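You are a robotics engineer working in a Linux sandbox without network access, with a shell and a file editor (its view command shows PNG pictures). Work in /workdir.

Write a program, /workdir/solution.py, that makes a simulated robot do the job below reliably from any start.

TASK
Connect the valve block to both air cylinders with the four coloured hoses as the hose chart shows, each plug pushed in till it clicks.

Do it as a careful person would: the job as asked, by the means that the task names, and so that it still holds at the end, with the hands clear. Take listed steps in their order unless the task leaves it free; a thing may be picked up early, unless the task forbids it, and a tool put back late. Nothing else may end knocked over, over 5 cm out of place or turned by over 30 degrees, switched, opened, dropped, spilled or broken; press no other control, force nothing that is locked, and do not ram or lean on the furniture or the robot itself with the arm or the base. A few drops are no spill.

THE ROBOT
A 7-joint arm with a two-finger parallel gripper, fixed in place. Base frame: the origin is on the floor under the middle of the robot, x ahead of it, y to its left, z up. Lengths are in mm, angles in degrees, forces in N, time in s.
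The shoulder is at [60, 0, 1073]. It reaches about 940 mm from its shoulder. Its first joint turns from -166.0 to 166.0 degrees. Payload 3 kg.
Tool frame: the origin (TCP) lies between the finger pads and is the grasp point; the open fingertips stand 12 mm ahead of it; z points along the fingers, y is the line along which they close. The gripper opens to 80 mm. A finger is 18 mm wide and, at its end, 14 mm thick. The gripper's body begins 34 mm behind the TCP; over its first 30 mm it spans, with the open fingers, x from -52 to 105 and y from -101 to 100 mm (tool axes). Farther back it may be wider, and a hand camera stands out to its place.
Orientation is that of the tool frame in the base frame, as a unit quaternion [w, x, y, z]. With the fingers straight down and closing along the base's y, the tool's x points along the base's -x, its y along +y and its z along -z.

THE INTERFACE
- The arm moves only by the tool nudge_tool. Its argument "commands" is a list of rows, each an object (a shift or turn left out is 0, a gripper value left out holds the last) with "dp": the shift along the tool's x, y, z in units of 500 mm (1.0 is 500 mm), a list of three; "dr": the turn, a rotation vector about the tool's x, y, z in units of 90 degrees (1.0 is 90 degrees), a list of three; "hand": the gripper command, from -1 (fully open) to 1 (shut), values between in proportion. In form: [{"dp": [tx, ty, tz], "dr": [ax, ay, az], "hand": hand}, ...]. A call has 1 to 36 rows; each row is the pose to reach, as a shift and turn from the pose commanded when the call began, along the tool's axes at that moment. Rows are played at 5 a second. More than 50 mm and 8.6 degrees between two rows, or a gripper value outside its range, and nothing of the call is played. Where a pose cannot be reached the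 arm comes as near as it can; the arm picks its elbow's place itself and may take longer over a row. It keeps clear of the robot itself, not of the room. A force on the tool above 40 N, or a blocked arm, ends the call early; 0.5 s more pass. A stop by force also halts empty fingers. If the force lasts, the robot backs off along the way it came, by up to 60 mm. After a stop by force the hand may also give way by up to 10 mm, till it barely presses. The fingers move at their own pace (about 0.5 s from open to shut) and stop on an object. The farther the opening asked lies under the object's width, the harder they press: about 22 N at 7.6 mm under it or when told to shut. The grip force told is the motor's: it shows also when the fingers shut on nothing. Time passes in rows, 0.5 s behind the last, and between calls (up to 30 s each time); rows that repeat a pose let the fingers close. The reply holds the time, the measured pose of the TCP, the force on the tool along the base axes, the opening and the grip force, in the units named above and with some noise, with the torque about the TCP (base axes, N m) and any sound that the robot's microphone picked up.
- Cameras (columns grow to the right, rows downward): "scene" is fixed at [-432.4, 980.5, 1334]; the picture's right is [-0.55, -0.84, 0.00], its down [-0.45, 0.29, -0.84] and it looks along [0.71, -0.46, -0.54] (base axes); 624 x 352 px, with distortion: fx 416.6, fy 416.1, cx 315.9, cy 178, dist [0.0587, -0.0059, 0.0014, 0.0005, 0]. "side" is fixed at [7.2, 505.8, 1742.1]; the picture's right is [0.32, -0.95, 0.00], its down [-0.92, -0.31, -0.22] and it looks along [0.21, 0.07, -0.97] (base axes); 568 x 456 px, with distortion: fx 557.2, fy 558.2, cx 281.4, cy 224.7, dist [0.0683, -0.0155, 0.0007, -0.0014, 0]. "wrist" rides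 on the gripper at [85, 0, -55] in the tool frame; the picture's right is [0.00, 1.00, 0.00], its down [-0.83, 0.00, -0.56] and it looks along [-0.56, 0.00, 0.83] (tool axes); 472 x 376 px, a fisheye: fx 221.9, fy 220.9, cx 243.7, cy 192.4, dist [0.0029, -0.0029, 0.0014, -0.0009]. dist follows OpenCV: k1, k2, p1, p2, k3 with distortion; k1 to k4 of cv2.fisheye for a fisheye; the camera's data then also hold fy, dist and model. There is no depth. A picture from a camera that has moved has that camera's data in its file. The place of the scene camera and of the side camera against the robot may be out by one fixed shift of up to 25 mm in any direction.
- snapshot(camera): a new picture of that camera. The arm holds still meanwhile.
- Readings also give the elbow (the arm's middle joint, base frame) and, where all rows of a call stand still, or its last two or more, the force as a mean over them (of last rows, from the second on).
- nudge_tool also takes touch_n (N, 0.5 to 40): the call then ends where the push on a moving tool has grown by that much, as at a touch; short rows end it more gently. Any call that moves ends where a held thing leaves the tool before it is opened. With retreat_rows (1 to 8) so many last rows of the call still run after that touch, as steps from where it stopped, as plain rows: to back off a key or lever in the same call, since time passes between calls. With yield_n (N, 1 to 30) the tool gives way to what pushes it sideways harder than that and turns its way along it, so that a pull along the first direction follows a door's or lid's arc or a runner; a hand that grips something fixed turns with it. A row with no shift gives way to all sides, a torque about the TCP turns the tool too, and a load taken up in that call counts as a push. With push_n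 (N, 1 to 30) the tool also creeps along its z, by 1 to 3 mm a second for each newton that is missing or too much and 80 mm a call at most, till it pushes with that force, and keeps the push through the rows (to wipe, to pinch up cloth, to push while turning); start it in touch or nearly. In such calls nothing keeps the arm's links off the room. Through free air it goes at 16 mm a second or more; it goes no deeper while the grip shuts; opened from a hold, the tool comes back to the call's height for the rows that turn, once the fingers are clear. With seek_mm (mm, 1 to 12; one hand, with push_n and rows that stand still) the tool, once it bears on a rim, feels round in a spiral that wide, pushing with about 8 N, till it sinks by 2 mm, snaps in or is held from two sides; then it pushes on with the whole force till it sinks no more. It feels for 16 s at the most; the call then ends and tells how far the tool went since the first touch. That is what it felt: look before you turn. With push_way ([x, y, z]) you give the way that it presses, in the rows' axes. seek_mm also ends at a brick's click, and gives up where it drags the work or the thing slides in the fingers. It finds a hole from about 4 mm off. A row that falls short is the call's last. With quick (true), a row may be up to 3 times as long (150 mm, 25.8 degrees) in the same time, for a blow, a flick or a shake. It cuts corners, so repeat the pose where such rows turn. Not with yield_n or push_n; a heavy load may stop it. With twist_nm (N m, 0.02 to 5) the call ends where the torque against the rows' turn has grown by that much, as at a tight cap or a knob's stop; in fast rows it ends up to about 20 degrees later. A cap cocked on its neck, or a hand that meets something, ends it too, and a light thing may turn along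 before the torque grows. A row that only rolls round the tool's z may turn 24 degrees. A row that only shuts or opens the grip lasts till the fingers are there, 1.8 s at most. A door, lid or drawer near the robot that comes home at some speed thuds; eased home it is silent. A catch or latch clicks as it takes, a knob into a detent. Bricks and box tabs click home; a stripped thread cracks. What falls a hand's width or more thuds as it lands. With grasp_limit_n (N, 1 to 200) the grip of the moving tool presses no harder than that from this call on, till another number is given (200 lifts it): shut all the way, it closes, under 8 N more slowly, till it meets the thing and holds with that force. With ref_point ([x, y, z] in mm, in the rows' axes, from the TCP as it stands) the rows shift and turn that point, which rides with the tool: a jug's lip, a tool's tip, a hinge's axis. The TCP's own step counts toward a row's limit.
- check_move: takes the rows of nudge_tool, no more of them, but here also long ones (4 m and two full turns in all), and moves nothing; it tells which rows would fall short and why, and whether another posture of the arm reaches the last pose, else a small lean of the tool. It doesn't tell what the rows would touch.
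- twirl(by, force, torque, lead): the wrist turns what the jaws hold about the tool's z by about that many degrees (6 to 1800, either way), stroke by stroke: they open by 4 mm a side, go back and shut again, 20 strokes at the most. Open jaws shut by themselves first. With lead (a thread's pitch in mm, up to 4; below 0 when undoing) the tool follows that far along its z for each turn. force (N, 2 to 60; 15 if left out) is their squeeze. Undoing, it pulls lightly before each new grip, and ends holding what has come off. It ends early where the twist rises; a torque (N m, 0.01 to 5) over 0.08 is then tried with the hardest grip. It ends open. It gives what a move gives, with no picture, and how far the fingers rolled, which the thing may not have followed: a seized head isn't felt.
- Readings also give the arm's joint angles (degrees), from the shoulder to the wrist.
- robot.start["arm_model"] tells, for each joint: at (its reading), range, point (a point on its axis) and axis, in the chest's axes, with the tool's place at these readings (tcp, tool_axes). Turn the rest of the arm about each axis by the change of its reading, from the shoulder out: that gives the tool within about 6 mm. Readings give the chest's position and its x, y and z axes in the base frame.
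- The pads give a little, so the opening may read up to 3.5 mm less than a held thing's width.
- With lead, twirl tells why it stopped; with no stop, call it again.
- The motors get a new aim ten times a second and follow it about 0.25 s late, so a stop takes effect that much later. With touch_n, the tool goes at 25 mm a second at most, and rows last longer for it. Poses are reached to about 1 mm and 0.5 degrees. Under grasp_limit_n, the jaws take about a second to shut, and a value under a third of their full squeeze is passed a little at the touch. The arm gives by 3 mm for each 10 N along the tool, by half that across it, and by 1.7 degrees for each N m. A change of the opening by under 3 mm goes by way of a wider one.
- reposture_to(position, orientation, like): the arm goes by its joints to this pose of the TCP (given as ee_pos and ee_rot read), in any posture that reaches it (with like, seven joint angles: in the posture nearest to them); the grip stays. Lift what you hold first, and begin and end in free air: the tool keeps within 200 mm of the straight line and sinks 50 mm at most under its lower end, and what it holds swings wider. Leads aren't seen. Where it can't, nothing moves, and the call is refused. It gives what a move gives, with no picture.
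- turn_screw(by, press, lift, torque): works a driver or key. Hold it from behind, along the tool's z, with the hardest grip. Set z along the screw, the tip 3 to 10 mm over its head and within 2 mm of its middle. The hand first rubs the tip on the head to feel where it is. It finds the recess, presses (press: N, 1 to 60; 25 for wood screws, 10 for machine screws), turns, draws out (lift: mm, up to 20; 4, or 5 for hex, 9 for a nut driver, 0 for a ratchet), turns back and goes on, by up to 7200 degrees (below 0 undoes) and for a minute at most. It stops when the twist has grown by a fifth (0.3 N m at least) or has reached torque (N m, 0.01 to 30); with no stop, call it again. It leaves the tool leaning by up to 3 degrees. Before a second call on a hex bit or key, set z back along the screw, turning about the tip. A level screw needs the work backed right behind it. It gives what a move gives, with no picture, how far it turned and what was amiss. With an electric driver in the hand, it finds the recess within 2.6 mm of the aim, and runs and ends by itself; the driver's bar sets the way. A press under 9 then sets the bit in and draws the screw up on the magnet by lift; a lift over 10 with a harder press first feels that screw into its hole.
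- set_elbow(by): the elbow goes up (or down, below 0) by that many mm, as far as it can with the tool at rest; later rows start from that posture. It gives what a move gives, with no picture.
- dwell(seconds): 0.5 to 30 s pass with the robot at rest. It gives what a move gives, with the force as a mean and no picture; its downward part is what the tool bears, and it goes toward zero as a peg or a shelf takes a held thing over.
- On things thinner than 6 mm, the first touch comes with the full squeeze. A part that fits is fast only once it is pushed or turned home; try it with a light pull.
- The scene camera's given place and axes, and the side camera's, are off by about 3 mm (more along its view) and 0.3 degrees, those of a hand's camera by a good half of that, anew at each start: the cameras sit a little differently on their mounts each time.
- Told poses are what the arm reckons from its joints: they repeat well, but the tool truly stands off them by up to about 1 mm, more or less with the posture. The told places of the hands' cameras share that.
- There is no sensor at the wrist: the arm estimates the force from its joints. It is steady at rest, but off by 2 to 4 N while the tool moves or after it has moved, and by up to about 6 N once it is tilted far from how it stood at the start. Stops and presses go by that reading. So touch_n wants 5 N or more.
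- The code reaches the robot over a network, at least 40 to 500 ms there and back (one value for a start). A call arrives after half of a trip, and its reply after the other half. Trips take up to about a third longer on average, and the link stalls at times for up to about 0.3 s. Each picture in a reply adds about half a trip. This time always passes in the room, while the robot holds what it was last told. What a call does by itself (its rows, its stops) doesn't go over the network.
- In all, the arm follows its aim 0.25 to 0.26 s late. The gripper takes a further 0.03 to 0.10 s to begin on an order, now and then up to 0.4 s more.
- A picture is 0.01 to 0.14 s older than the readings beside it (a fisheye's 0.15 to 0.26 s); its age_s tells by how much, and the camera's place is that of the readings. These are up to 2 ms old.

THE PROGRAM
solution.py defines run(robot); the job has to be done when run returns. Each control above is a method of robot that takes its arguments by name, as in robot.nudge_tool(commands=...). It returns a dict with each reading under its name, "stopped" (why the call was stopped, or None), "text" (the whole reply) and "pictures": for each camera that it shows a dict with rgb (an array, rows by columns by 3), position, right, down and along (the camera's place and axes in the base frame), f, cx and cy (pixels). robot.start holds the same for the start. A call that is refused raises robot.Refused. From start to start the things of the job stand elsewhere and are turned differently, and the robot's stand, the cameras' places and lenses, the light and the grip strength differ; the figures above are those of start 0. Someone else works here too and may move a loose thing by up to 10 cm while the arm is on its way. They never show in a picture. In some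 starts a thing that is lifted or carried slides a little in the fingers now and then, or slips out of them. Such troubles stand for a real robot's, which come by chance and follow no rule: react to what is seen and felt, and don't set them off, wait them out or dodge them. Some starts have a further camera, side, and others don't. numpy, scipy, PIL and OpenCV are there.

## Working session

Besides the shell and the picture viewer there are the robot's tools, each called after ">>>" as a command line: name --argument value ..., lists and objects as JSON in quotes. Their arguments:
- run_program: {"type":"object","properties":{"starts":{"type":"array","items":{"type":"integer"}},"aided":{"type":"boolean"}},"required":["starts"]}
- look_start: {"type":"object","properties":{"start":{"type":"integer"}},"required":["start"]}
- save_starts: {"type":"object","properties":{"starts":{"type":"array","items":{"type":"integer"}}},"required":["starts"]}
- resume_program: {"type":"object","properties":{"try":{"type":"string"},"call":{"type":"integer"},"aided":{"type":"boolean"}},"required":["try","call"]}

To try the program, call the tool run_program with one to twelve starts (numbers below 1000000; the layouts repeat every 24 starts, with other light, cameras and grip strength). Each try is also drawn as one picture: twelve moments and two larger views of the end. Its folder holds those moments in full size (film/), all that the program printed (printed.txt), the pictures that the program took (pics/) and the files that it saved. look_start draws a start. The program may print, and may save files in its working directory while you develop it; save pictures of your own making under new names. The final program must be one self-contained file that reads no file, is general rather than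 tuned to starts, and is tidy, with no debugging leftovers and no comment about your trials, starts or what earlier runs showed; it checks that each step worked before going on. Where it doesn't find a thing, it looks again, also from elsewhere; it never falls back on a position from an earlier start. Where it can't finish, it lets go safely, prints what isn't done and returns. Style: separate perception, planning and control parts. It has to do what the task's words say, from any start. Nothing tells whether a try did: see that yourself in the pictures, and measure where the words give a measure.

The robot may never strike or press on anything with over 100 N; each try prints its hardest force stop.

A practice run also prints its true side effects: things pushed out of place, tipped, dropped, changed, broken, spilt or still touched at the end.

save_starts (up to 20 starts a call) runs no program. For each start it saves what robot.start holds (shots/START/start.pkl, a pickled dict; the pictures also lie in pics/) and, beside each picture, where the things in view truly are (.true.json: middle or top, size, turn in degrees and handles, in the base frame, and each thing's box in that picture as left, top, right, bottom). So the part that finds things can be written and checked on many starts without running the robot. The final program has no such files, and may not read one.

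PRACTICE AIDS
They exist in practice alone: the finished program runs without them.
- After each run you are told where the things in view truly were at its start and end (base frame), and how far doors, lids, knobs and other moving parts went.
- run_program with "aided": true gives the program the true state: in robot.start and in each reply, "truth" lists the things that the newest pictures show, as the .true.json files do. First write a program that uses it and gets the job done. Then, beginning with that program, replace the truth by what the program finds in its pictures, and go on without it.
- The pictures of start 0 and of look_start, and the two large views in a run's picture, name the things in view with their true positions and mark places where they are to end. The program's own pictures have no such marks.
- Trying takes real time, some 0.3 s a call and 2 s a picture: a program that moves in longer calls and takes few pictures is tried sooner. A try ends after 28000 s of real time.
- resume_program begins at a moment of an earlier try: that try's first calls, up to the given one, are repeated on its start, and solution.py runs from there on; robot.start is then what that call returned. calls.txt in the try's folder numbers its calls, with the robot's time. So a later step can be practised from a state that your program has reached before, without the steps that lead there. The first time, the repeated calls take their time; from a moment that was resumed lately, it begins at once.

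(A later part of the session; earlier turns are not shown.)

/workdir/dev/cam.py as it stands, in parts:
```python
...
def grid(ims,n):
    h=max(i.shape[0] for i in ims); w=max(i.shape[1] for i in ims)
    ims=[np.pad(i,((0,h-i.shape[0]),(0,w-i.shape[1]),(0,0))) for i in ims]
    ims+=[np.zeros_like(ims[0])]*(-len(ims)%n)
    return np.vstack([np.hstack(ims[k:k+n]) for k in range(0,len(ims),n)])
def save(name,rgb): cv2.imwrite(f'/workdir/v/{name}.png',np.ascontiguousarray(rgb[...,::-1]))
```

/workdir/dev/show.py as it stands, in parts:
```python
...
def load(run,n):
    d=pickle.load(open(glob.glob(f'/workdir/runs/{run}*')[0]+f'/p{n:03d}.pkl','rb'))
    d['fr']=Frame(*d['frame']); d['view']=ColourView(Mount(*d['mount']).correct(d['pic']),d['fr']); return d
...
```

```bash
cd /workdir; dev/brief.sh 021; cat dev/show.py; cat dev/z_debug.py
```

```text
== 021_start27
rig [618.1, 281.4, 740.0] 0.01 mount [0.1, 0.2, -0.3] [ 0.19 -0.25  0.03] [
p5 0in blue[-144.4, 54.7]/28/f0.99 take h0.89/-52.01 h0.86/-52.65 IN
p9 1in blue[-95.2, -25.7]/-35/f0.98 take h0.88/-51.62 h0.86/-51.22 IN
p13 2in green[-75.2, 99.8]/-28/f0.98 take h0.83/-51.59 h0.84/-51.91 IN
p19 3in green[-28.0, 169.6]/28/f0.99 green[-26.5, 170.5]/28/f0.93 to[-100.0, 100.0, 6.5] take(12.0]/-175/0 13.00 4.00 True) !! a finger came down on something
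p24 3in green[-27.9, 169.6]/28/f0.99 green[-26.7, 170.2]/29/f0.93 to[-100.0, 5.0, 6.5] take(12.0]/-102/0 13.00 4.00 True)
p27 3in green[-55.9, -77.3]/-16/f0.98 green[-54.4, -78.5]/-14/f0.90 to[-205.0, -145.0, 6.5] take(12.0]/-49/0 13.00 4.00 True)
p30 3in green[-211.1, -150.4]/-116/f0.99 green[-212.2, -152.5]/-115/f0.93 to[-105.0, 205.0, 6.5] take(12.0]/-115/0 22.00 13.00 True)
p34 3in green[-76.0, 148.2]/12/f0.95 green[-75.0, 148.2]/12/f0.84 to[-100.0, 5.0, 6.5] take(12.0]/-74/0 13.00 4.00 True)
p37 3in green[-127.0, 44.8]/97/f0.98 green[-127.0, 46.7]/97/f0.94 to[-120.0, 90.0, 6.5] take(12.0]/-78/0 13.00 4.00 True)
p40 3in yellow[-135.6, -167.8]/28/f0.98 take h0.89/-52.11 h0.86/-51.98 IN
p44 4in yellow[-92.6, -240.0]/-58/f0.99 take h0.89/-51.02 h0.84/-50.28 IN
p48 5in red[-156.7, 240.4]/31/f0.99 take h0.87/-51.71 h0.83/-52.28 IN
p52 6in !! the red plug isn't where it was
p54 6in red[-105.3, 132.1]/21/f0.78 red[-109.7, 130.9]/89/f0.61 to[-150.0, 195.0, 6.5] take(16.5]/-91/0 22.00 13.00 False) !! a finger came down on something
p57 6in red[-104.2, 132.2]/26/f0.78 red[-108.9, 131.4]/94/f0.61 to[-150.0, 195.0, 6.5] take(16.5]/-86/0 22.00 13.00 False) !! a finger came down on something
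p60 6in red[-101.9, 128.1]/31/f0.91 !! the red plug isn't where it was !! the red plug isn't where it was
p63 6in red[-102.1, 128.4]/32/f0.90 !! the red plug isn't where it was !! the red plug isn't where it was
p66 6in red[-101.6, 128.3]/31/f0.89 !! the red plug isn't where it was !! the red plug isn't where it was
p69 6in green[-96.1, 104.3]/79/f0.99 green[-95.7, 106.0]/80/f0.88 to[-150.0, 195.0, 6.5] take(12.0]/-100/0 22.00 13.00 True) !! a finger came down on something
p72 6in red[-98.5, 131.4]/30/f0.91 red[-97.3, 131.9]/32/f0.81 to[-100.0, -130.0, 6.5] take(12.0]/33/0 13.00 4.00 True) !! a finger came down on something
p75 6in green[-98.1, 103.5]/80/f0.99 green[-97.5, 105.3]/81/f0.88 to[-100.0, -170.0, 6.5] take(12.0]/-91/0 13.00 4.00 True)
p80 6in green[-157.6, -84.2]/-64/f0.98 take h0.83/-50.43 h0.83/-50.31 IN
== 021_start31
rig [450.1, 634.7, 740.4] 45.10 mount [0.5, 1.0, 3.0] [ 0.13 -0.2  -0.04] [
p5 0in green[-71.0, 32.8]/-9/f0.99 take h0.83/-49.27 h0.84/-49.37 IN
p11 1in green[-52.3, 113.4]/32/f0.99 take h0.85/-49.91 h0.84/-50.40 IN
p15 2in blue[-122.8, -112.1]/-33/f0.98 blue[-122.1, -113.5]/-33/f0.94 to[-120.0, 85.0, 6.5] take(12.0]/-33/0 13.00 4.00 True)
p18 2in blue[-137.8, 118.2]/55/f0.98 blue[-137.2, 120.0]/55/f0.92 to[-110.0, 90.0, 6.5] take(12.0]/-99/0 13.00 4.00 True)
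p21 2in blue[-118.7, 113.1]/26/f0.99 take h0.87/-50.75 h0.85/-50.62 IN
p25 3in blue[-35.8, 2.5]/-46/f0.98 blue[-35.7, 0.6]/-46/f0.93 to[-100.0, 85.0, 6.5] take(12.0]/0/0 13.00 4.00 True)
p28 3in blue[-113.2, 94.9]/34/f0.93 blue[-111.9, 95.6]/33/f0.90 to[-110.0, 255.0, 6.5] take(12.0]/30/0 13.00 4.00 True)
p33 3in blue[-153.9, 236.9]/40/f0.97 take h0.96/-53.98 h0.97/-54.50 MISS h0.96/-53.35 MISS h0.96/-54.93 MISS to[-125.0, 265.0, 6.5] !! the plug didn't go into A
p39 3in blue[-90.2, 224.0]/-12/f0.98 take h0.86/-51.04 h0.86/-50.41 IN
p43 4in red[-144.0, 164.3]/63/f0.99 STOP: stopped in row 7: the force on the tool passed its limit at take h0.89/-51.01 h0.84/-50.10 IN
p47 5in red[-83.5, 139.3]/65/f0.99 red[-83.0, 141.5]/65/f0.93 to[-125.0, 145.0, 6.5] take(12.0]/-113/0 13.00 4.00 True)
p50 5in red[-148.9, 175.0]/50/f0.99 take h0.90/-51.09 h0.85/-49.59 IN
p54 6in !! the yellow plug isn't where it was
p56 6in !! the yellow plug isn't where it was
p58 6in !! the yellow plug isn't where it was
p60 6in !! the yellow plug isn't where it was
p62 6in yellow[-47.8, -142.8]/-2/f0.69 !! the yellow plug isn't where it was !! the yellow plug isn't where it was
p65 6in !! the yellow plug isn't where it was
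p67 6in !! the yellow plug isn't where it was
p69 6in !! the yellow plug isn't where it was
p71 6in !! the yellow plug isn't where it was
p73 6in !! the yellow plug isn't where it was
== 021_start35
rig [618.5, 279.2, 740.1] -0.04 mount [1.6, -0.6, -2.4] [-0.1  -0.03 -0.13]
p5 0in blue[-61.0, -20.4]/-13/f0.99 take h0.84/-51.76 h0.84/-51.50 IN
p11 1in blue[-114.2, -79.9]/-80/f0.99 blue[-112.8, -82.6]/-80/f0.95 to[-105.0, -25.0, 6.5] take(12.0]/-80/0 13.00 4.00 True)
p16 1in !! the blue plug isn't where it was
p20 1in blue[-282.7, -124.7]/-163/f0.98 blue[-284.0, -125.5]/-164/f0.94 to[-220.0, 25.0, 6.5] take(12.0]/16/0 13.00 4.00 True)
p23 1in blue[-248.8, 68.2]/65/f0.99 take h0.92/-51.88 h0.85/-51.59 IN
p27 2in green[-115.5, 98.9]/68/f0.97 green[-138.5, 108.5]/102/f0.93 to[-220.0, 190.0, 6.5] take(16.5]/-78/0 22.00 13.00 False) !! a finger came down on something
p30 2in green[-114.3, 99.7]/70/f0.98 green[-114.4, 101.2]/69/f0.91 to[-220.0, -20.0, 6.5] take(16.5]/-111/0 22.00 13.00 False) !! a finger came down on something
p33 2in green[-113.9, 98.3]/71/f0.98 green[-113.7, 100.0]/70/f0.91 to[-220.0, 190.0, 6.5] take(16.5]/-110/0 22.00 13.00 False) !! a finger came down on something
p36 2in yellow[-38.7, -114.1]/-23/f0.98 take h0.88/-53.32 h0.81/-50.97 to[-215.0, -80.0, 6.5] !! the plug slid in the fingers
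p40 2in yellow[-210.5, -78.6]/10/f0.99 take h0.87/-52.55 h0.84/-51.34 IN
p44 3in yellow[-137.2, -166.9]/-48/f0.99 take h0.89/-51.91 h0.85/-52.40 IN
p48 4in red[-102.0, 194.3]/-25/f0.88 red[-99.9, 193.2]/-25/f0.93 to[-220.0, 95.0, 6.5] take(12.0]/-25/0 22.00 13.00 True) !! a finger came down on something
p53 4in red[-103.1, 199.9]/-23/f0.98 red[-101.6, 199.2]/-24/f0.94 to[-220.0, 95.0, 6.5] take(12.0]/-21/0 13.00 4.00 True)
p58 4in red[-225.8, 75.1]/-36/f0.98 take h0.84/-52.73 h0.82/-51.99 IN
p63 5in red[-108.8, 235.9]/57/f0.99 red[-107.9, 237.2]/57/f0.93 to[-150.0, 235.0, 6.5] take(12.0]/-123/0 22.00 13.00 True)
p68 5in STOP:stopped in row 7: the held thing left the tool; the commande !! a move ended early (stopped in row 7: the held thing left th
p71 5in !! the red plug isn't where it was
p75 5in green[-112.8, 97.4]/72/f0.98 green[-112.1, 99.0]/72/f0.92 to[-150.0, 230.0, 6.5] STOP: stopped in row 4: the force on the tool passed its limit at take(16.5]/-108/0 22.00 13.00 False) !! a move ended early (stopped in row 4: the force on the tool 
p80 5in green[-111.2, 95.2]/72/f0.99 green[-110.3, 97.0]/72/f0.91 to[-100.0, 145.0, 6.5] take(12.0]/-75/0 13.00 4.00 True)
p85 5in green[-120.1, -34.2]/-20/f0.98 green[-118.3, -34.2]/-20/f0.89 to[-120.0, -80.0, 6.5] take(12.0]/-19/0 13.00 4.00 True)
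p90 5in green[-121.8, -78.2]/-5/f0.99 take h0.83/-52.10 h0.82/-51.92 IN
p96 6in green[-129.1, 125.6]/36/f0.99 green[-128.1, 126.2]/36/f0.92 to[-175.0, 65.0, 6.5] take(12.0]/36/0 22.00 13.00 True) !! a finger came down on something
== 021_start41
rig [273.5, 670.6, 739.9] 44.82 mount [0.1, 0.8, -1.5] [ 0.11 -0.18 -0.09] 
 [refused] [refused] [unreach]
p5 0in green[-84.6, 13.8]/26/f0.99 take h0.87/-51.19 h0.80/-51.18 IN
p9 1in green[-121.2, 87.6]/54/f0.99 take h0.88/-52.53 h0.84/-51.80 IN
p13 2in blue[-61.1, -32.5]/14/f0.99 blue[-59.4, -32.3]/14/f0.93 to[-100.0, -10.0, 6.5] take(12.0]/-58/0 13.00 4.00 True)
p17 2in blue[-198.0, -3.5]/36/f0.98 take h0.90/-51.95 h0.84/-50.65 IN
p23 3in blue[-110.0, -51.1]/-91/f0.86 blue[-110.6, -52.3]/-91/f0.79 to[-105.0, -105.0, 6.5] take(12.0]/-92/0 13.00 4.00 True)
p26 3in blue[-147.3, -124.7]/-97/f0.99 blue[-148.6, -126.7]/-96/f0.91 to[-110.0, -205.0, 6.5] take(12.0]/-96/0 22.00 13.00 True)
p29 3in blue[-44.1, -132.6]/-36/f0.98 blue[-42.8, -134.8]/-35/f0.86 to[-100.0, -10.0, 6.5] take(12.0]/-69/0 13.00 4.00 True) !! the fingers shut to 0.0 mm instead of 4
p34 3in blue[-44.1, -132.6]/-36/f0.98 blue[-42.9, -134.9]/-35/f0.86 to[-100.0, -20.0, 6.5] take(12.0]/-47/0 13.00 4.00 True) !! a finger came down on something
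p39 3in blue[-47.7, -131.4]/-38/f0.98 blue[-47.1, -133.3]/-37/f0.86 to[-100.0, -20.0, 6.5] take(12.0]/-7/0 13.00 4.00 True) !! a finger came down on something
p44 3in blue[-52.1, -131.1]/-42/f0.98 blue[-51.2, -133.8]/-41/f0.86 to[-100.0, -20.0, 6.5] take(12.0]/37/0 13.00 4.00 True) !! a finger came down on something
p49 3in red[-72.5, 195.9]/28/f0.99 take h0.83/-51.56 h0.81/-50.50 IN
p55 4in red[-115.6, 259.7]/66/f0.99 take h0.88/-51.65 h0.79/-50.00 IN
p61 5in !! the yellow plug isn't where it was
p65 5in !! the yellow plug isn't where it was
p69 5in !! the yellow plug isn't where it was
p73 5in blue[-54.8, -131.3]/-44/f0.97 blue[-54.5, -133.2]/-44/f0.85 to[-100.0, 135.0, 6.5] take(12.0]/-68/0 13.00 4.00 True) !! the fingers shut to 0.0 mm instead of 4
p78 5in yellow[-171.2, -177.4]/-71/f0.83 yellow[-172.3, -178.8]/-71/f0.79 to[-170.0, -250.0, 6.5] take(12.0]/-75/0 13.00 4.00 True)
p83 5in blue[-55.5, -131.9]/-43/f0.97 blue[-55.1, -134.0]/-43/f0.85 to[-100.0, 155.0, 6.5] take(12.0]/-41/0 13.00 4.00 True) !! a finger came down on something
p88 5in yellow[-170.5, -248.9]/-5/f0.98 STOP: stopped in row 7: the force on the tool passed its limit at take h0.87/-50.87 h0.83/-50.83 IN
p94 6in yellow[-114.4, -272.7]/-68/f0.99 yellow[-115.0, -274.4]/-67/f0.95 to[-220.0, -90.0, 6.5] take(12.0]/-65/0 13.00 4.00 True)
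p99 6in yellow[-228.9, -125.0]/-67/f0.99 take h0.85/-49.75 h0.77/-47.41 to[-220.0, -85.0, 6.5] !! the plug slid in the fingers
p105 6in yellow[-209.2, -88.8]/-16/f0.98 STOP: stopped in row 7: the force on the tool passed its limit at take h0.86/-51.36 h0.80/-49.83 IN
import sys
from cam import *
from sol import *
from t2 import draw
def load(run,n):
    d=pickle.load(open(glob.glob(f'/workdir/runs/{run}*')[0]+f'/p{n:03d}.pkl','rb'))
    d['fr']=Frame(*d['frame']); d['view']=ColourView(Mount(*d['mount']).correct(d['pic']),d['fr']); return d
if __name__=='__main__':
    run=sys.argv[1]; ims=[]
    for a in sys.argv[2:]:
        if ':' in a: run,a=a.split(':')
        d=load(run,int(a.rstrip('p')))
        if a.endswith('p'):
            m=BenchMap(d['view'],d['width']); im=draw(m,[p for c in range(4) for p in m.plugs(c)])[:376,50:670].copy()
        else: im=d['pic']['rgb'].copy()
        cv2.putText(im,a,(5,20),0,0.6,(255,255,255),2); ims.append(im)
    save('a',grid(ims,3))


# ---- development only ----
import pickle as _pk
_log = open("log.txt", "w")
def _L(*a):
    print(*a, file=_log, flush=True)
def _f(x):
    if isinstance(x, Pose): return f"P{np.round(x.position,1).tolist()}/{x.yaw:.0f}/{x.tilt:.0f}"
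    if isinstance(x, Plug): return f"{COLOURS[x.colour]}{np.round(x.centre[:2],1).tolist()}/{x.yaw:.0f}/f{x.fit:.2f}"
    if isinstance(x, Scene): return "seated " + " ".join(f"{k}:{v.centre[0]+14:.0f}/{v.fit:.2f}" for k, v in sorted(x.seated.items())) + " loose " + " ".join(f"{COLOURS[p.colour][0]}{p.centre[0]:.0f},{p.centre[1]:.0f}/{p.yaw:.0f}/{p.fit:.2f}" for p in x.loose)
    if isinstance(x, (list, tuple)): return "[" + " ".join(_f(v) for v in x) + "]"
    if isinstance(x, float): return f"{x:.2f}"
    if isinstance(x, np.ndarray): return str(np.round(x, 1).tolist())
    if isinstance(x, (BenchMap, View)): return "_"
    return str(x)[:160]
_N = {"pic": 0, "call": 0}
def _trace(cls, name):
    fn = getattr(cls, name)
    def w(self, *a, **k):
        try:
            r = fn(self, *a, **k)
        except Exception as e:
            _L(f"{name}({_f(a) if name != 'step' else ''}) !! {e}"); raise
        _L(f"{name}({_f(a)}) -> {_f(r)}")
        return r
    setattr(cls, name, w)
for _n in ("survey", "look_at", "look_in_hand", "take", "shift", "spot_for", "aim", "push_in", "feel_bench", "put_aside", "connect"):
    _trace(Job, _n)
class _Robot:
    def __init__(s, r): s._r = r; s.start = r.start; s.Refused = r.Refused
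    def __getattr__(s, n):
        fn = getattr(s._r, n)
        def w(**k):
            try:
                r = fn(**k)
            except s.Refused as e:
                _L(f"  {n} refused: {e}"); raise
            _N["call"] += 1
            a = _J[0].arm
            if n == "snapshot":
                if k["camera"] == "wrist":
                    _pk.dump(dict(pic=r["pictures"]["wrist"], truth=r.get("truth"), frame=(a.frame.origin, a.frame.yaw), mount=(a.mount.shift, a.mount.turn), pose=(a.pose.position, a.pose.yaw, a.pose.tilt), width=a.width), open(f"p{_N['pic']:03d}.pkl", "wb"))
                    _L(f"  #{_N['call']} pic {_N['pic']}"); _N["pic"] += 1
            elif n == "check_move":
                if "every row is in reach" not in r["text"]: _L("  check_move:", r["text"][:300].replace("\n", " "))
            else:
                old = a.reading; a.reading = r
                _L(f"  #{_N['call']} t{r['time']:.0f} {n[:5]} {len(k.get('commands', []))} {_f(a.pose)} F{np.round(a.force).astype(int).tolist()} w{a.width} q{np.round(r['joint angles']).astype(int).tolist()} {r.get('heard') or ''} {(r['stopped'] or '')[:60]}")
                a.reading = old
            return r
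        return w
_J = []
_init = Job.__init__
def _i(self, robot):
    _J[:] = [self]; _init(self, robot)
Job.__init__ = _i
_find = Job.find_rig
def _fr(self):
    _find(self); _L("rig", _f(self.arm.frame.origin), f"{self.arm.frame.yaw:.2f}", "mount", _f(self.arm.mount.shift), np.round(self.arm.mount.turn, 2), self.wiring)
Job.find_rig = _fr
_run = run
def run(robot):
    _run(_Robot(robot))
```

```bash
cd /workdir; cat src/b_rig.py | sed -n 60,130p
```

```text
        """The rig's frame, if the rig stands at one of the picture's blue patches; else None."""
        count, _, stats, centres = cv2.connectedComponentsWithStats(
            (self.features[..., 0] > 0.6).astype(np.uint8))
        fits = []
        for k in sorted(range(1, count), key=lambda i: -stats[i, cv2.CC_STAT_AREA])[:12]:
            if self.view.rays(centres[k])[2] > -0.1:
                continue
            spot = self.view.at_height(centres[k], bench_z + 80) - 80 * UP
            _, origin, yaw = max((self.best_near(spot - 42 * heading(y), [y], 8, 48)
                                  for y in bearing(spot) + np.arange(-90, 91, 4)), key=lambda f: f[0])
            fits.append(self.best_near(origin, yaw + np.arange(-4, 4.1), 2, 10))
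        score, origin, yaw = max(fits, key=lambda f: f[0], default=(0.0, None, None))
        return Frame(origin, float(yaw)) if score > self.GOOD_SCORE else None


class ColourView(View):
    """A view that also knows how much each pixel shows of each hose colour (paint, 0 to 1)."""

    HUES = np.array([(0.82, -0.38, -0.44), (-0.54, 0.80, -0.26), (-0.59, -0.19, 0.78), (0.58, 0.21, -0.79)])

    def __init__(self, picture, frame, on_paper=False):
        super().__init__(picture, frame)
        rgb = cv2.GaussianBlur(self.rgb.astype(np.float32), (0, 0), 0.6)
        light = rgb.mean(-1)
        lit = light >= np.percentile(light, 85 if on_paper else 25)
        tint = np.median(rgb[lit] / light[lit, None], axis=0)
        rgb = rgb / (tint * np.median(light[lit]))
        light = rgb.mean(-1, keepdims=True)
        chroma = rgb - light
        along = chroma @ self.HUES.T
        across = np.sqrt(np.maximum((chroma ** 2).sum(-1, keepdims=True) - along ** 2, 0))
        saturation = (along - 1.2 * np.maximum(across - 0.04, 0)) / (light + 0.12)
        self.saturation = np.maximum(saturation, 0).astype(np.float32)
        self.paint = np.clip((self.saturation - 0.12) / 0.3, 0, 1)

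    def saturation_at(self, points):
        pixels = self.project(points)
        return sample(self.saturation, pixels) * self.inside(pixels)[..., None]

    def paint_at(self, points):
        return np.clip((self.saturation_at(points) - 0.12) / 0.3, 0, 1)


def port_place(port):
    """The middle of the face of this port's collar."""
    return np.array([0.0, PORT_Y[port], PORT_Z])


def collar_place(port):
    """The middle of what is seen of this port's collar from in front and above."""
    return port_place(port) + (COLLAR_LENGTH / 3, 0, 0)


def collar_sighting(view, port):
    """The pixel where the collar near this port's expected place is seen, or None."""
    middle = collar_place(port)
    ray = unit(middle - view.position)
    across = unit(np.cross(ray, (0.0, 1.0, 0.0)))
    offsets = lattice(*[np.arange(-12, 12.1, 0.5)] * 2) @ np.array([across, np.cross(ray, across)])
    window = np.clip((12 - np.linalg.norm(offsets, axis=1)) / 3, 0, 1)
    spot = middle
    for _ in range(6):
        weight = window * view.paint_at(spot + offsets)[:, BLUE]
        spot = spot + weight @ offsets / (weight.sum() + 1e-6)
    area = weight.sum() * 0.25
    full = np.pi * COLLAR_RADIUS ** 2 * abs(ray[0]) + 2 * COLLAR_RADIUS * COLLAR_LENGTH * np.hypot(*ray[1:])
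    if not 0.3 * full < area < 1.5 * full or np.linalg.norm(spot - middle) > 9:
        return None
    return view.project(spot)
```

```bash
cd /workdir/dev; python3 show.py 021_start27 17 20 52 53 55 82 021_start31:52 54 62 
```

```text
(no output)
```

View /workdir/v/a.png

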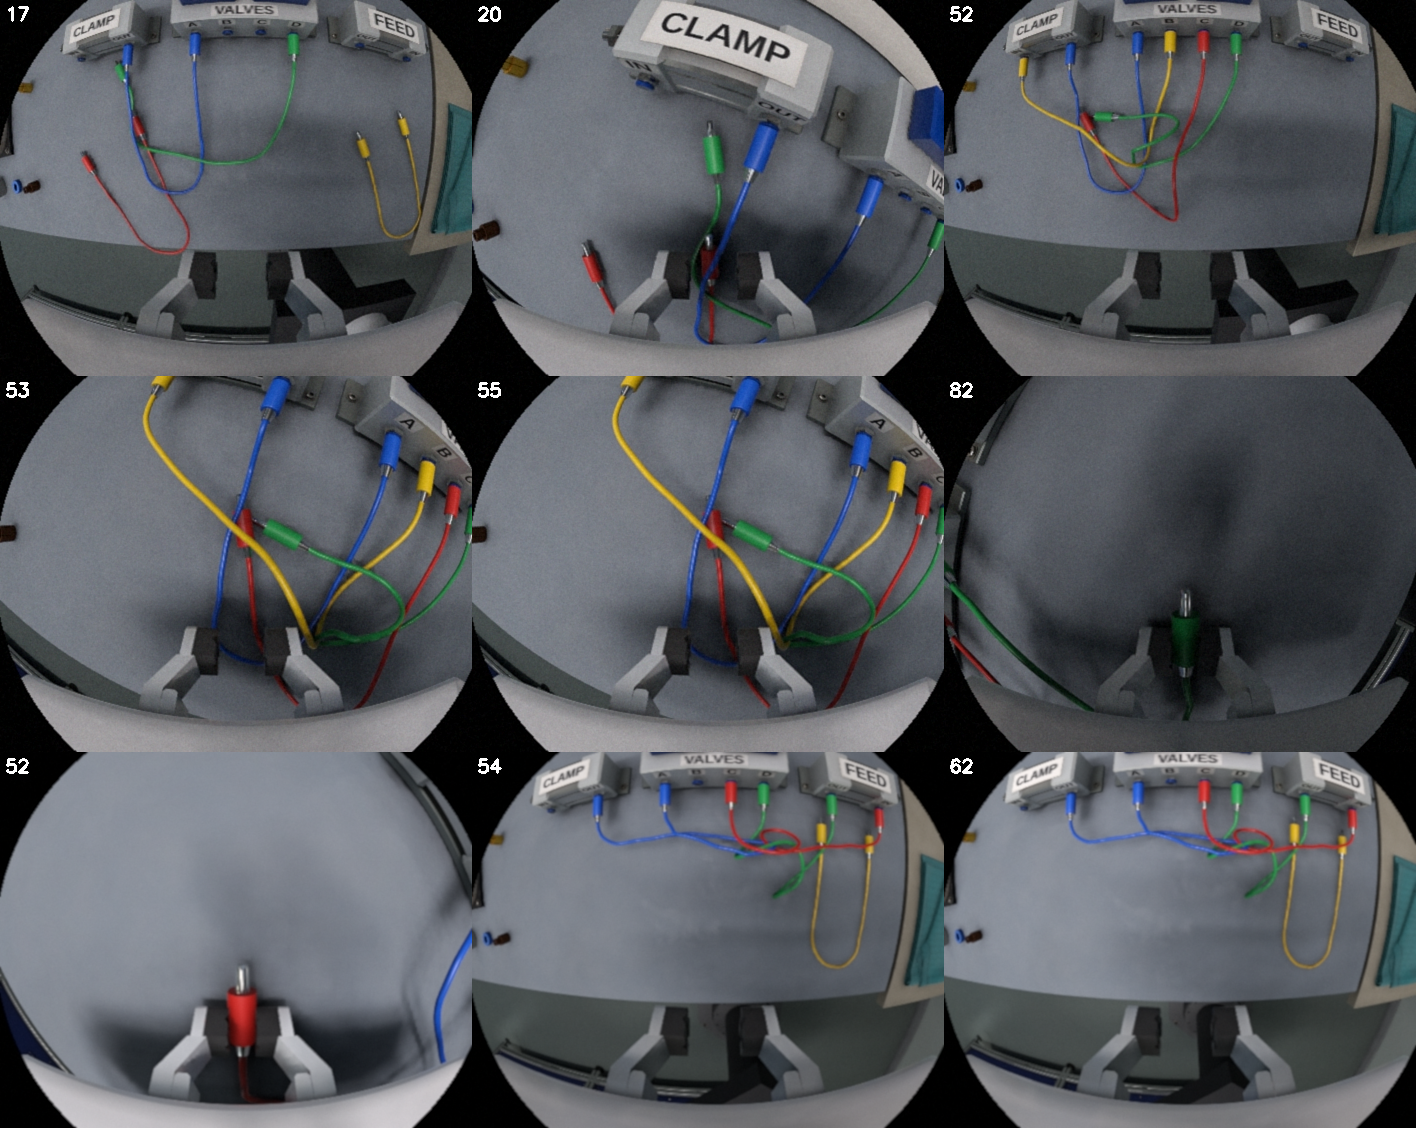

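```bash
cd /workdir/runs; grep -B3 -A4 "passed its limit" 021_start31/log.txt 021_start41/log.txt | cut -d: -f2- | cut -c1-230 | sed 's/.*log.txt-//' | head -40; echo; grep -B3 "^take.*came down" 021_start35/log.txt 021_start27/log.txt -h| cut -c1-150 | sed 's/ q\[.*//' | head -48
```

```text
look_at([red[-144.2, 165.8]/63/f0.82 P[-196.6, 143.9, 79.2]/20/25]) -> [_ red[-144.0, 164.3]/63/f0.99]
  #204 t310 nudge 8 P[-145.0, 161.2, 40.1]/63/25 F[0, 0, 1] w22.1 q[25, 61, 47, 106, -65, 20, -179]  
  #205 t312 nudge 4 P[-145.9, 162.0, 22.2]/63/25 F[0, -1, 0] w22.1 q[27, 62, 45, 105, -66, 18, -178]  
  #206 t314 nudge 9 P[-145.5, 160.8, 14.9]/63/25 F[0, -1, 1] w22.2 q[27, 63, 44, 104, -67, 18, -178]  stopped in row 7: the force on the tool passed its limit at 
  #207 t314 nudge 1 P[-145.3, 161.1, 15.9]/63/25 F[0, -1, 0] w22.1 q[27, 63, 44, 104, -66, 18, -178]  
  #208 t316 nudge 3 P[-145.3, 161.1, 15.8]/63/25 F[0, 0, 0] w11.8 q[27, 63, 44, 104, -66, 18, -178]  
take([P[-145.6, 161.2, 15.1]/63/25 22.00 13.00]) -> 16.00
  #209 pic 45
--
look_at([yellow[-172.1, -249.9]/-8/f0.93 P[-229.3, -241.6, 79.2]/-8/25]) -> [_ yellow[-170.5, -248.9]/-5/f0.98]
  #348 t624 nudge 4 P[-174.4, -248.9, 39.9]/-5/25 F[0, 0, -1] w22.2 q[-87, -33, 140, 152, -28, -26, -130]  
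  #349 t626 nudge 4 P[-173.5, -248.2, 22.4]/-5/25 F[0, 0, -1] w22.2 q[-87, -38, 141, 151, -26, -29, -129]  
  #350 t628 nudge 9 P[-174.0, -248.4, 15.0]/-5/25 F[0, 0, 0] w22.2 q[-88, -40, 142, 150, -26, -30, -128]  stopped in row 7: the force on the tool passed its limit at 
  #351 t629 nudge 1 P[-174.0, -248.4, 15.8]/-5/25 F[0, 0, 0] w22.2 q[-87, -39, 141, 150, -26, -30, -128]  
  #352 t631 nudge 3 P[-174.0, -248.3, 15.7]/-5/25 F[0, 0, 1] w11.5 q[-87, -39, 141, 150, -26, -30, -128]  
take([P[-174.0, -248.6, 15.1]/-5/25 22.00 13.00]) -> 15.80
  #353 pic 90
--
look_at([yellow[-211.1, -88.3]/-17/f0.93 P[-266.4, -71.4, 79.2]/-17/25]) -> [_ yellow[-209.2, -88.8]/-16/f0.98]
  #415 t744 nudge 4 P[-213.0, -87.8, 40.3]/-17/25 F[0, 0, -1] w22.2 q[-54, -34, 138, 148, 2, -7, -118]  
  #416 t746 nudge 4 P[-212.9, -88.0, 22.5]/-16/25 F[0, 1, 0] w22.2 q[-57, -37, 142, 147, 1, -10, -117]  
  #417 t748 nudge 9 P[-212.5, -88.2, 15.3]/-16/25 F[0, -1, -3] w22.2 q[-58, -38, 142, 146, 1, -10, -116]  stopped in row 7: the force on the tool passed its limit at 
  #418 t749 nudge 1 P[-212.6, -88.1, 15.3]/-16/25 F[-1, -1, -2] w22.2 q[-58, -38, 142, 146, 1, -10, -116]  
  #419 t750 nudge 3 P[-212.5, -88.0, 16.2]/-16/25 F[-1, 0, -2] w11.8 q[-58, -38, 142, 146, 1, -10, -116]  
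take([P[-212.6, -87.8, 15.1]/-16/25 22.00 13.00]) -> 16.00
  #420 pic 107

  #116 t221 nudge 4 P[-139.6, 112.2, 41.5]/-78/-0 F[-1, 1, 0] w22.3
  #117 t222 nudge 4 P[-138.9, 112.6, 25.1]/-77/0 F[0, -2, 3] w22.0
  #118 t224 nudge 6 P[-138.6, 112.9, 24.8]/-77/-0 F[-1, 0, 0] w22.3
take([P[-139.3, 112.4, 16.5]/-78/0 22.00 13.00 False]) !! a finger came down on something
--
  #129 t244 nudge 4 P[-112.8, 105.7, 42.1]/-111/0 F[0, 1, 0] w22.3
  #130 t246 nudge 4 P[-112.5, 105.3, 24.7]/-111/0 F[-2, -1, 4] w22.3
  #131 t247 nudge 6 P[-112.9, 105.3, 24.8]/-111/0 F[0, -1, 1] w22.3
take([P[-112.9, 104.9, 16.5]/-111/0 22.00 13.00 False]) !! a finger came down on something
--
  #142 t268 nudge 4 P[-112.2, 102.9, 41.6]/-109/0 F[-1, -1, -1] w21.6
  #143 t269 nudge 4 P[-112.4, 104.3, 24.9]/-110/0 F[-1, -2, 4] w21.6
  #144 t271 nudge 6 P[-112.2, 104.5, 24.8]/-110/0 F[0, 0, 1] w21.6
take([P[-112.4, 103.7, 16.5]/-110/0 22.00 13.00 False]) !! a finger came down on something
--
  #211 t388 nudge 5 P[-102.9, 194.7, 36.9]/-24/0 F[-2, -1, -1] w22.1
  #212 t389 nudge 4 P[-103.2, 195.4, 19.7]/-25/0 F[0, 2, 0] w21.8
  #213 t391 nudge 9 P[-102.8, 195.9, 16.8]/-25/-0 F[-1, 1, 1] w22.0
take([P[-103.5, 194.9, 12.0]/-25/0 22.00 13.00 True]) !! a finger came down on something
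--
  #396 t728 nudge 5 P[-128.0, 126.2, 37.9]/36/0 F[0, 0, 0] w22.0
  #397 t730 nudge 4 P[-128.0, 126.1, 18.7]/36/-0 F[0, 0, 1] w22.0
  #398 t732 nudge 8 P[-127.6, 126.5, 16.5]/36/-0 F[1, -1, 1] w22.0
take([P[-128.1, 126.2, 12.0]/36/0 22.00 13.00 True]) !! a finger came down on something
--
  #83 t141 nudge 5 P[-68.9, 153.4, 36.9]/-175/0 F[1, -1, 3] w13.0
  #84 t143 nudge 4 P[-67.7, 152.7, 20.4]/-175/-0 F[2, -1, 4] w13.0
  #85 t145 nudge 9 P[-66.7, 153.2, 17.7]/-175/-1 F[2, 1, 4] w13.0
take([P[-68.6, 153.1, 12.0]/-175/0 13.00 4.00 True]) !! a finger came down on something
--
  #256 t450 nudge 4 P[-110.3, 126.8, 41.1]/-92/-0 F[2, 1, 2] w22.5
  #257 t452 nudge 4 P[-109.0, 126.8, 25.0]/-91/-0 F[1, 1, 3] w22.5
  #258 t454 nudge 6 P[-109.2, 126.9, 25.0]/-91/-0 F[1, 1, 2] w22.5
take([P[-109.8, 126.9, 16.5]/-91/0 22.00 13.00 False]) !! a finger came down on something
--
  #269 t472 nudge 4 P[-109.9, 131.1, 41.1]/-85/-0 F[1, 1, -1] w22.5
  #270 t474 nudge 4 P[-108.0, 132.1, 24.9]/-86/-0 F[3, 1, 5] w22.8
  #271 t475 nudge 6 P[-107.5, 131.7, 25.0]/-86/-0 F[1, 1, 3] w22.5
take([P[-108.9, 131.4, 16.5]/-86/0 22.00 13.00 False]) !! a finger came down on something
--
  #303 t522 nudge 5 P[-96.7, 102.4, 37.3]/-99/-0 F[0, 1, 0] w22.2
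  #304 t524 nudge 4 P[-96.1, 102.2, 20.8]/-100/-0 F[0, 1, 5] w22.2
  #305 t525 nudge 10 P[-96.2, 102.2, 20.6]/-100/0 F[1, 0, 4] w22.2
take([P[-96.4, 102.1, 12.0]/-100/0 22.00 13.00 True]) !! a finger came down on something
--
  #316 t543 nudge 5 P[-153.8, 96.7, 37.3]/33/-0 F[1, 0, 1] w13.5
  #317 t544 nudge 4 P[-153.0, 97.2, 18.6]/33/-0 F[1, -1, 0] w13.5
  #318 t546 nudge 8 P[-153.2, 97.3, 16.1]/33/0 F[0, 2, 1] w13.5
```

```bash
cd /workdir/dev; python3 show.py 021_start35 5 28 29 50 51 98 021_start41:31 36 86
```

```text
(no output)
```

View /workdir/v/a.png

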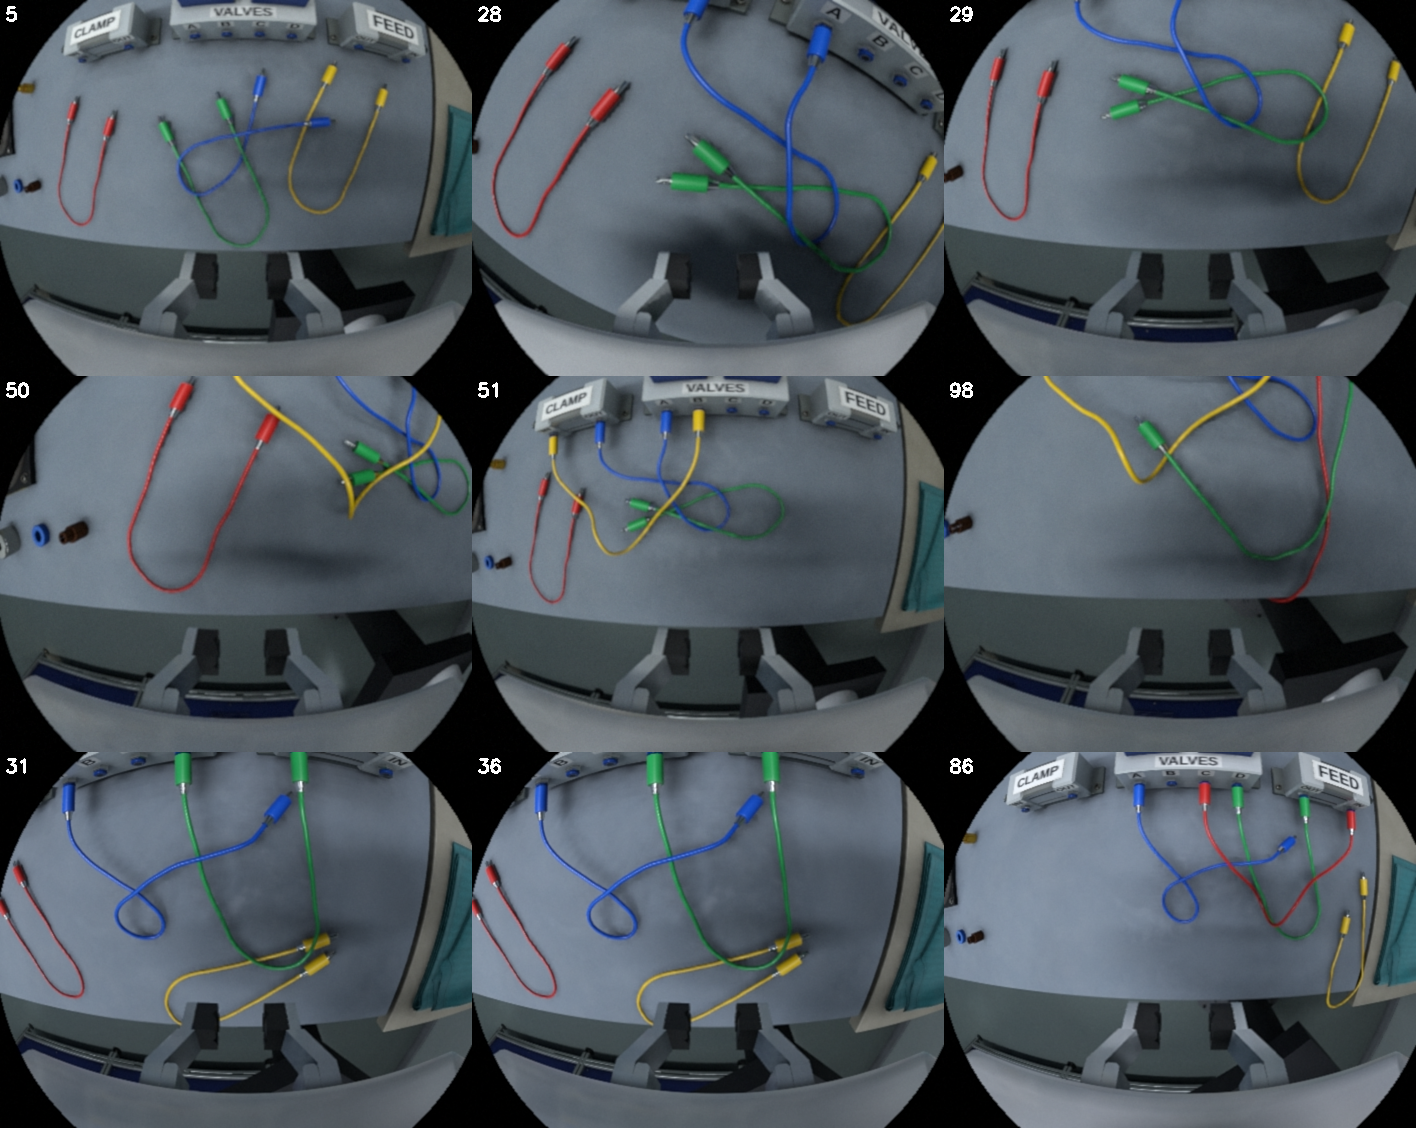

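```bash
cd /workdir; ls runs; ls runs/012* | head -30; cat dev/t2.py | head -30; python3 - <<'P'
import json
d=json.load(open('/workdir/shots/3/pics/000_scene.true.json'))
print(type(d)); 
for t in (d if isinstance(d,list) else d['things']): print(str(t)[:330])
P
```

```text
003_start0
004_start0
005_start0
006_start0
007_start0
008_start0
009_start0
010_start0
011_start0
013_start24
013_start25
013_start26
013_start27
013_start28
013_start29
013_start30
013_start31
013_start32
013_start33
013_start34
013_start35
014_start24
015_start24
016_start24
017_start24
018_start24
019_start25
020_start24
021_start27
021_start31
021_start35
021_start41
from cam import *
from sol import *
import time
def draw(m,plugs=(),paths=()):
    cells=np.indices(m.SIZE).transpose(1,2,0)+m.LOW
    im=sample(m.view.rgb,m.view.project(np.dstack([cells,np.full(m.SIZE,4.)])))
    im=(im*np.where(m.seen,1,.6)[...,None]).astype(np.uint8).copy()
    px=lambda p: tuple(int(round(v)) for v in (p[:2]-m.LOW)[::-1])
    for p in plugs:
        cv2.polylines(im,[np.array([px(p.point(a,b)) for a,b in ((-14,-8),(14,-8),(24,0),(14,8),(-14,8))])],True,(255,255,255),1)
    for P in paths:
        for q in P: cv2.circle(im,px(q),1,(0,0,0),-1)
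    return im[::-1,::-1]
if __name__=='__main__':
  ims=[]
  for s in range(25,36):
    D=[pickle.load(open(f'/workdir/runs/013_start{s}/s00{k}_wrist.pkl','rb')) for k in range(3)]
    P=[d['pictures']['wrist'] for d in D]
    f0=Frame(*pickle.load(open(f'/workdir/v/fr{s}.pkl','rb')))
    t=time.time()
    fr=fit_rig_to_collars(P,f0,range(8),True)
    w=read_chart(P[0],f0)
    print(s,fr and (f0.from_base(fr.origin).round(1),round(fr.yaw,2)),w,round(time.time()-t,1))
    fr=fr or f0
    for k in (1,2):
        t=time.time()
        m=BenchMap(ColourView(P[k],fr),80); plugs=[p for c in range(4) for p in m.plugs(c)]
        out=''
        for p in plugs:
            T=min((t for t in D[k]['truth'] if t['name']==COLOURS[p.colour]+' plug'),key=lambda t:np.linalg.norm(fr.from_base(t['centre'])-p.centre),default=None)
<class 'dict'>
{'name': 'red air hose', 'centre': [386.0, 426.0, 743.0], 'corners': [[490.0, 439.0, 746.0], [446.0, 511.0, 746.0], [318.0, 422.0, 742.0], [341.0, 366.0, 742.0]], 'top_z': 747.0, 'box': [274, 264, 359, 306]}
{'name': 'red plug', 'centre': [464.0, 522.0, 746.0], 'size': [13.0, 13.0, 46.0], 'yaw': -59.0, 'tilt': 90, 'foot_top_z': [740.0, 753.0], 'box': [250, 300, 274, 307]}
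{'name': 'red plug', 'centre': [508.0, 449.0, 746.0], 'size': [13.0, 13.0, 46.0], 'yaw': -59.0, 'tilt': 90, 'foot_top_z': [740.0, 753.0], 'box': [254, 262, 276, 269]}
{'name': 'green air hose', 'centre': [470.0, 461.0, 744.0], 'corners': [[566.0, 463.0, 746.0], [488.0, 525.0, 742.0], [399.0, 429.0, 743.0], [526.0, 389.0, 746.0]], 'top_z': 747.0, 'box': [238, 240, 315, 302]}
{'name': 'green plug', 'centre': [584.0, 453.0, 746.0], 'size': [13.0, 13.0, 46.0], 'yaw': -118.0, 'tilt': 90, 'foot_top_z': [740.0, 753.0], 'box': [230, 242, 241, 260]}
{'name': 'green plug', 'centre': [545.0, 379.0, 746.0], 'size': [13.0, 13.0, 46.0], 'yaw': -118.0, 'tilt': 90, 'foot_top_z': [740.0, 753.0], 'box': [264, 226, 276, 241]}
{'name': 'blue air hose', 'centre': [393.0, 245.0, 743.0], 'corners': [[497.0, 252.0, 746.0], [458.0, 326.0, 746.0], [320.0, 242.0, 742.0], [340.0, 190.0, 742.0]], 'top_z': 747.0, 'box': [315, 202, 391, 238]}
{'name': 'blue plug', 'centre': [476.0, 336.0, 746.0], 'size': [13.0, 13.0, 46.0], 'yaw': -62.0, 'tilt': 90, 'foot_top_z': [740.0, 753.0], 'box': [295, 230, 315, 235]}
{'name': 'blue plug', 'centre': [515.0, 262.0, 746.0], 'size': [13.0, 13.0, 46.0], 'yaw': -62.0, 'tilt': 90, 'foot_top_z': [740.0, 753.0], 'box': [298, 200, 317, 205]}
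{'name': 'yellow air hose', 'centre': [401.0, 22.0, 743.0], 'corners': [[505.0, 29.0, 746.0], [466.0, 103.0, 746.0], [333.0, 17.0, 742.0], [352.0, -36.0, 742.0]], 'top_z': 747.0, 'box': [355, 144, 421, 172]}
{'name': 'yellow plug', 'centre': [484.0, 113.0, 746.0], 'size': [13.0, 13.0, 46.0], 'yaw': -62.0, 'tilt': 90, 'foot_top_z': [740.0, 753.0], 'box': [338, 165, 356, 171]}
{'name': 'yellow plug', 'centre': [523.0, 39.0, 746.0], 'size': [13.0, 13.0, 46.0], 'yaw': -62.0, 'tilt': 90, 'foot_top_z': [740.0, 753.0], 'box': [338, 143, 355, 147]}ls: cannot access 'runs/012*': No such file or directory
```

```bash
cd /workdir/dev; cat > t10.py <<'P'
from cam import *
from sol import *
ims=[]
for s in range(24,36):
    try: D=pickle.load(open(f'/workdir/runs/013_start{s}/s001_wrist.pkl','rb'))
    except Exception as e: print(s,e); continue
    im=D['pictures']['wrist']['rgb'][:300].copy(); cv2.putText(im,str(s),(5,20),0,0.6,(255,255,255),2); ims.append(im)
save('a',grid(ims,3))
P
python3 t10.py
```

```text
24 [Errno 2] No such file or directory: '/workdir/runs/013_start24/s001_wrist.pkl'
```

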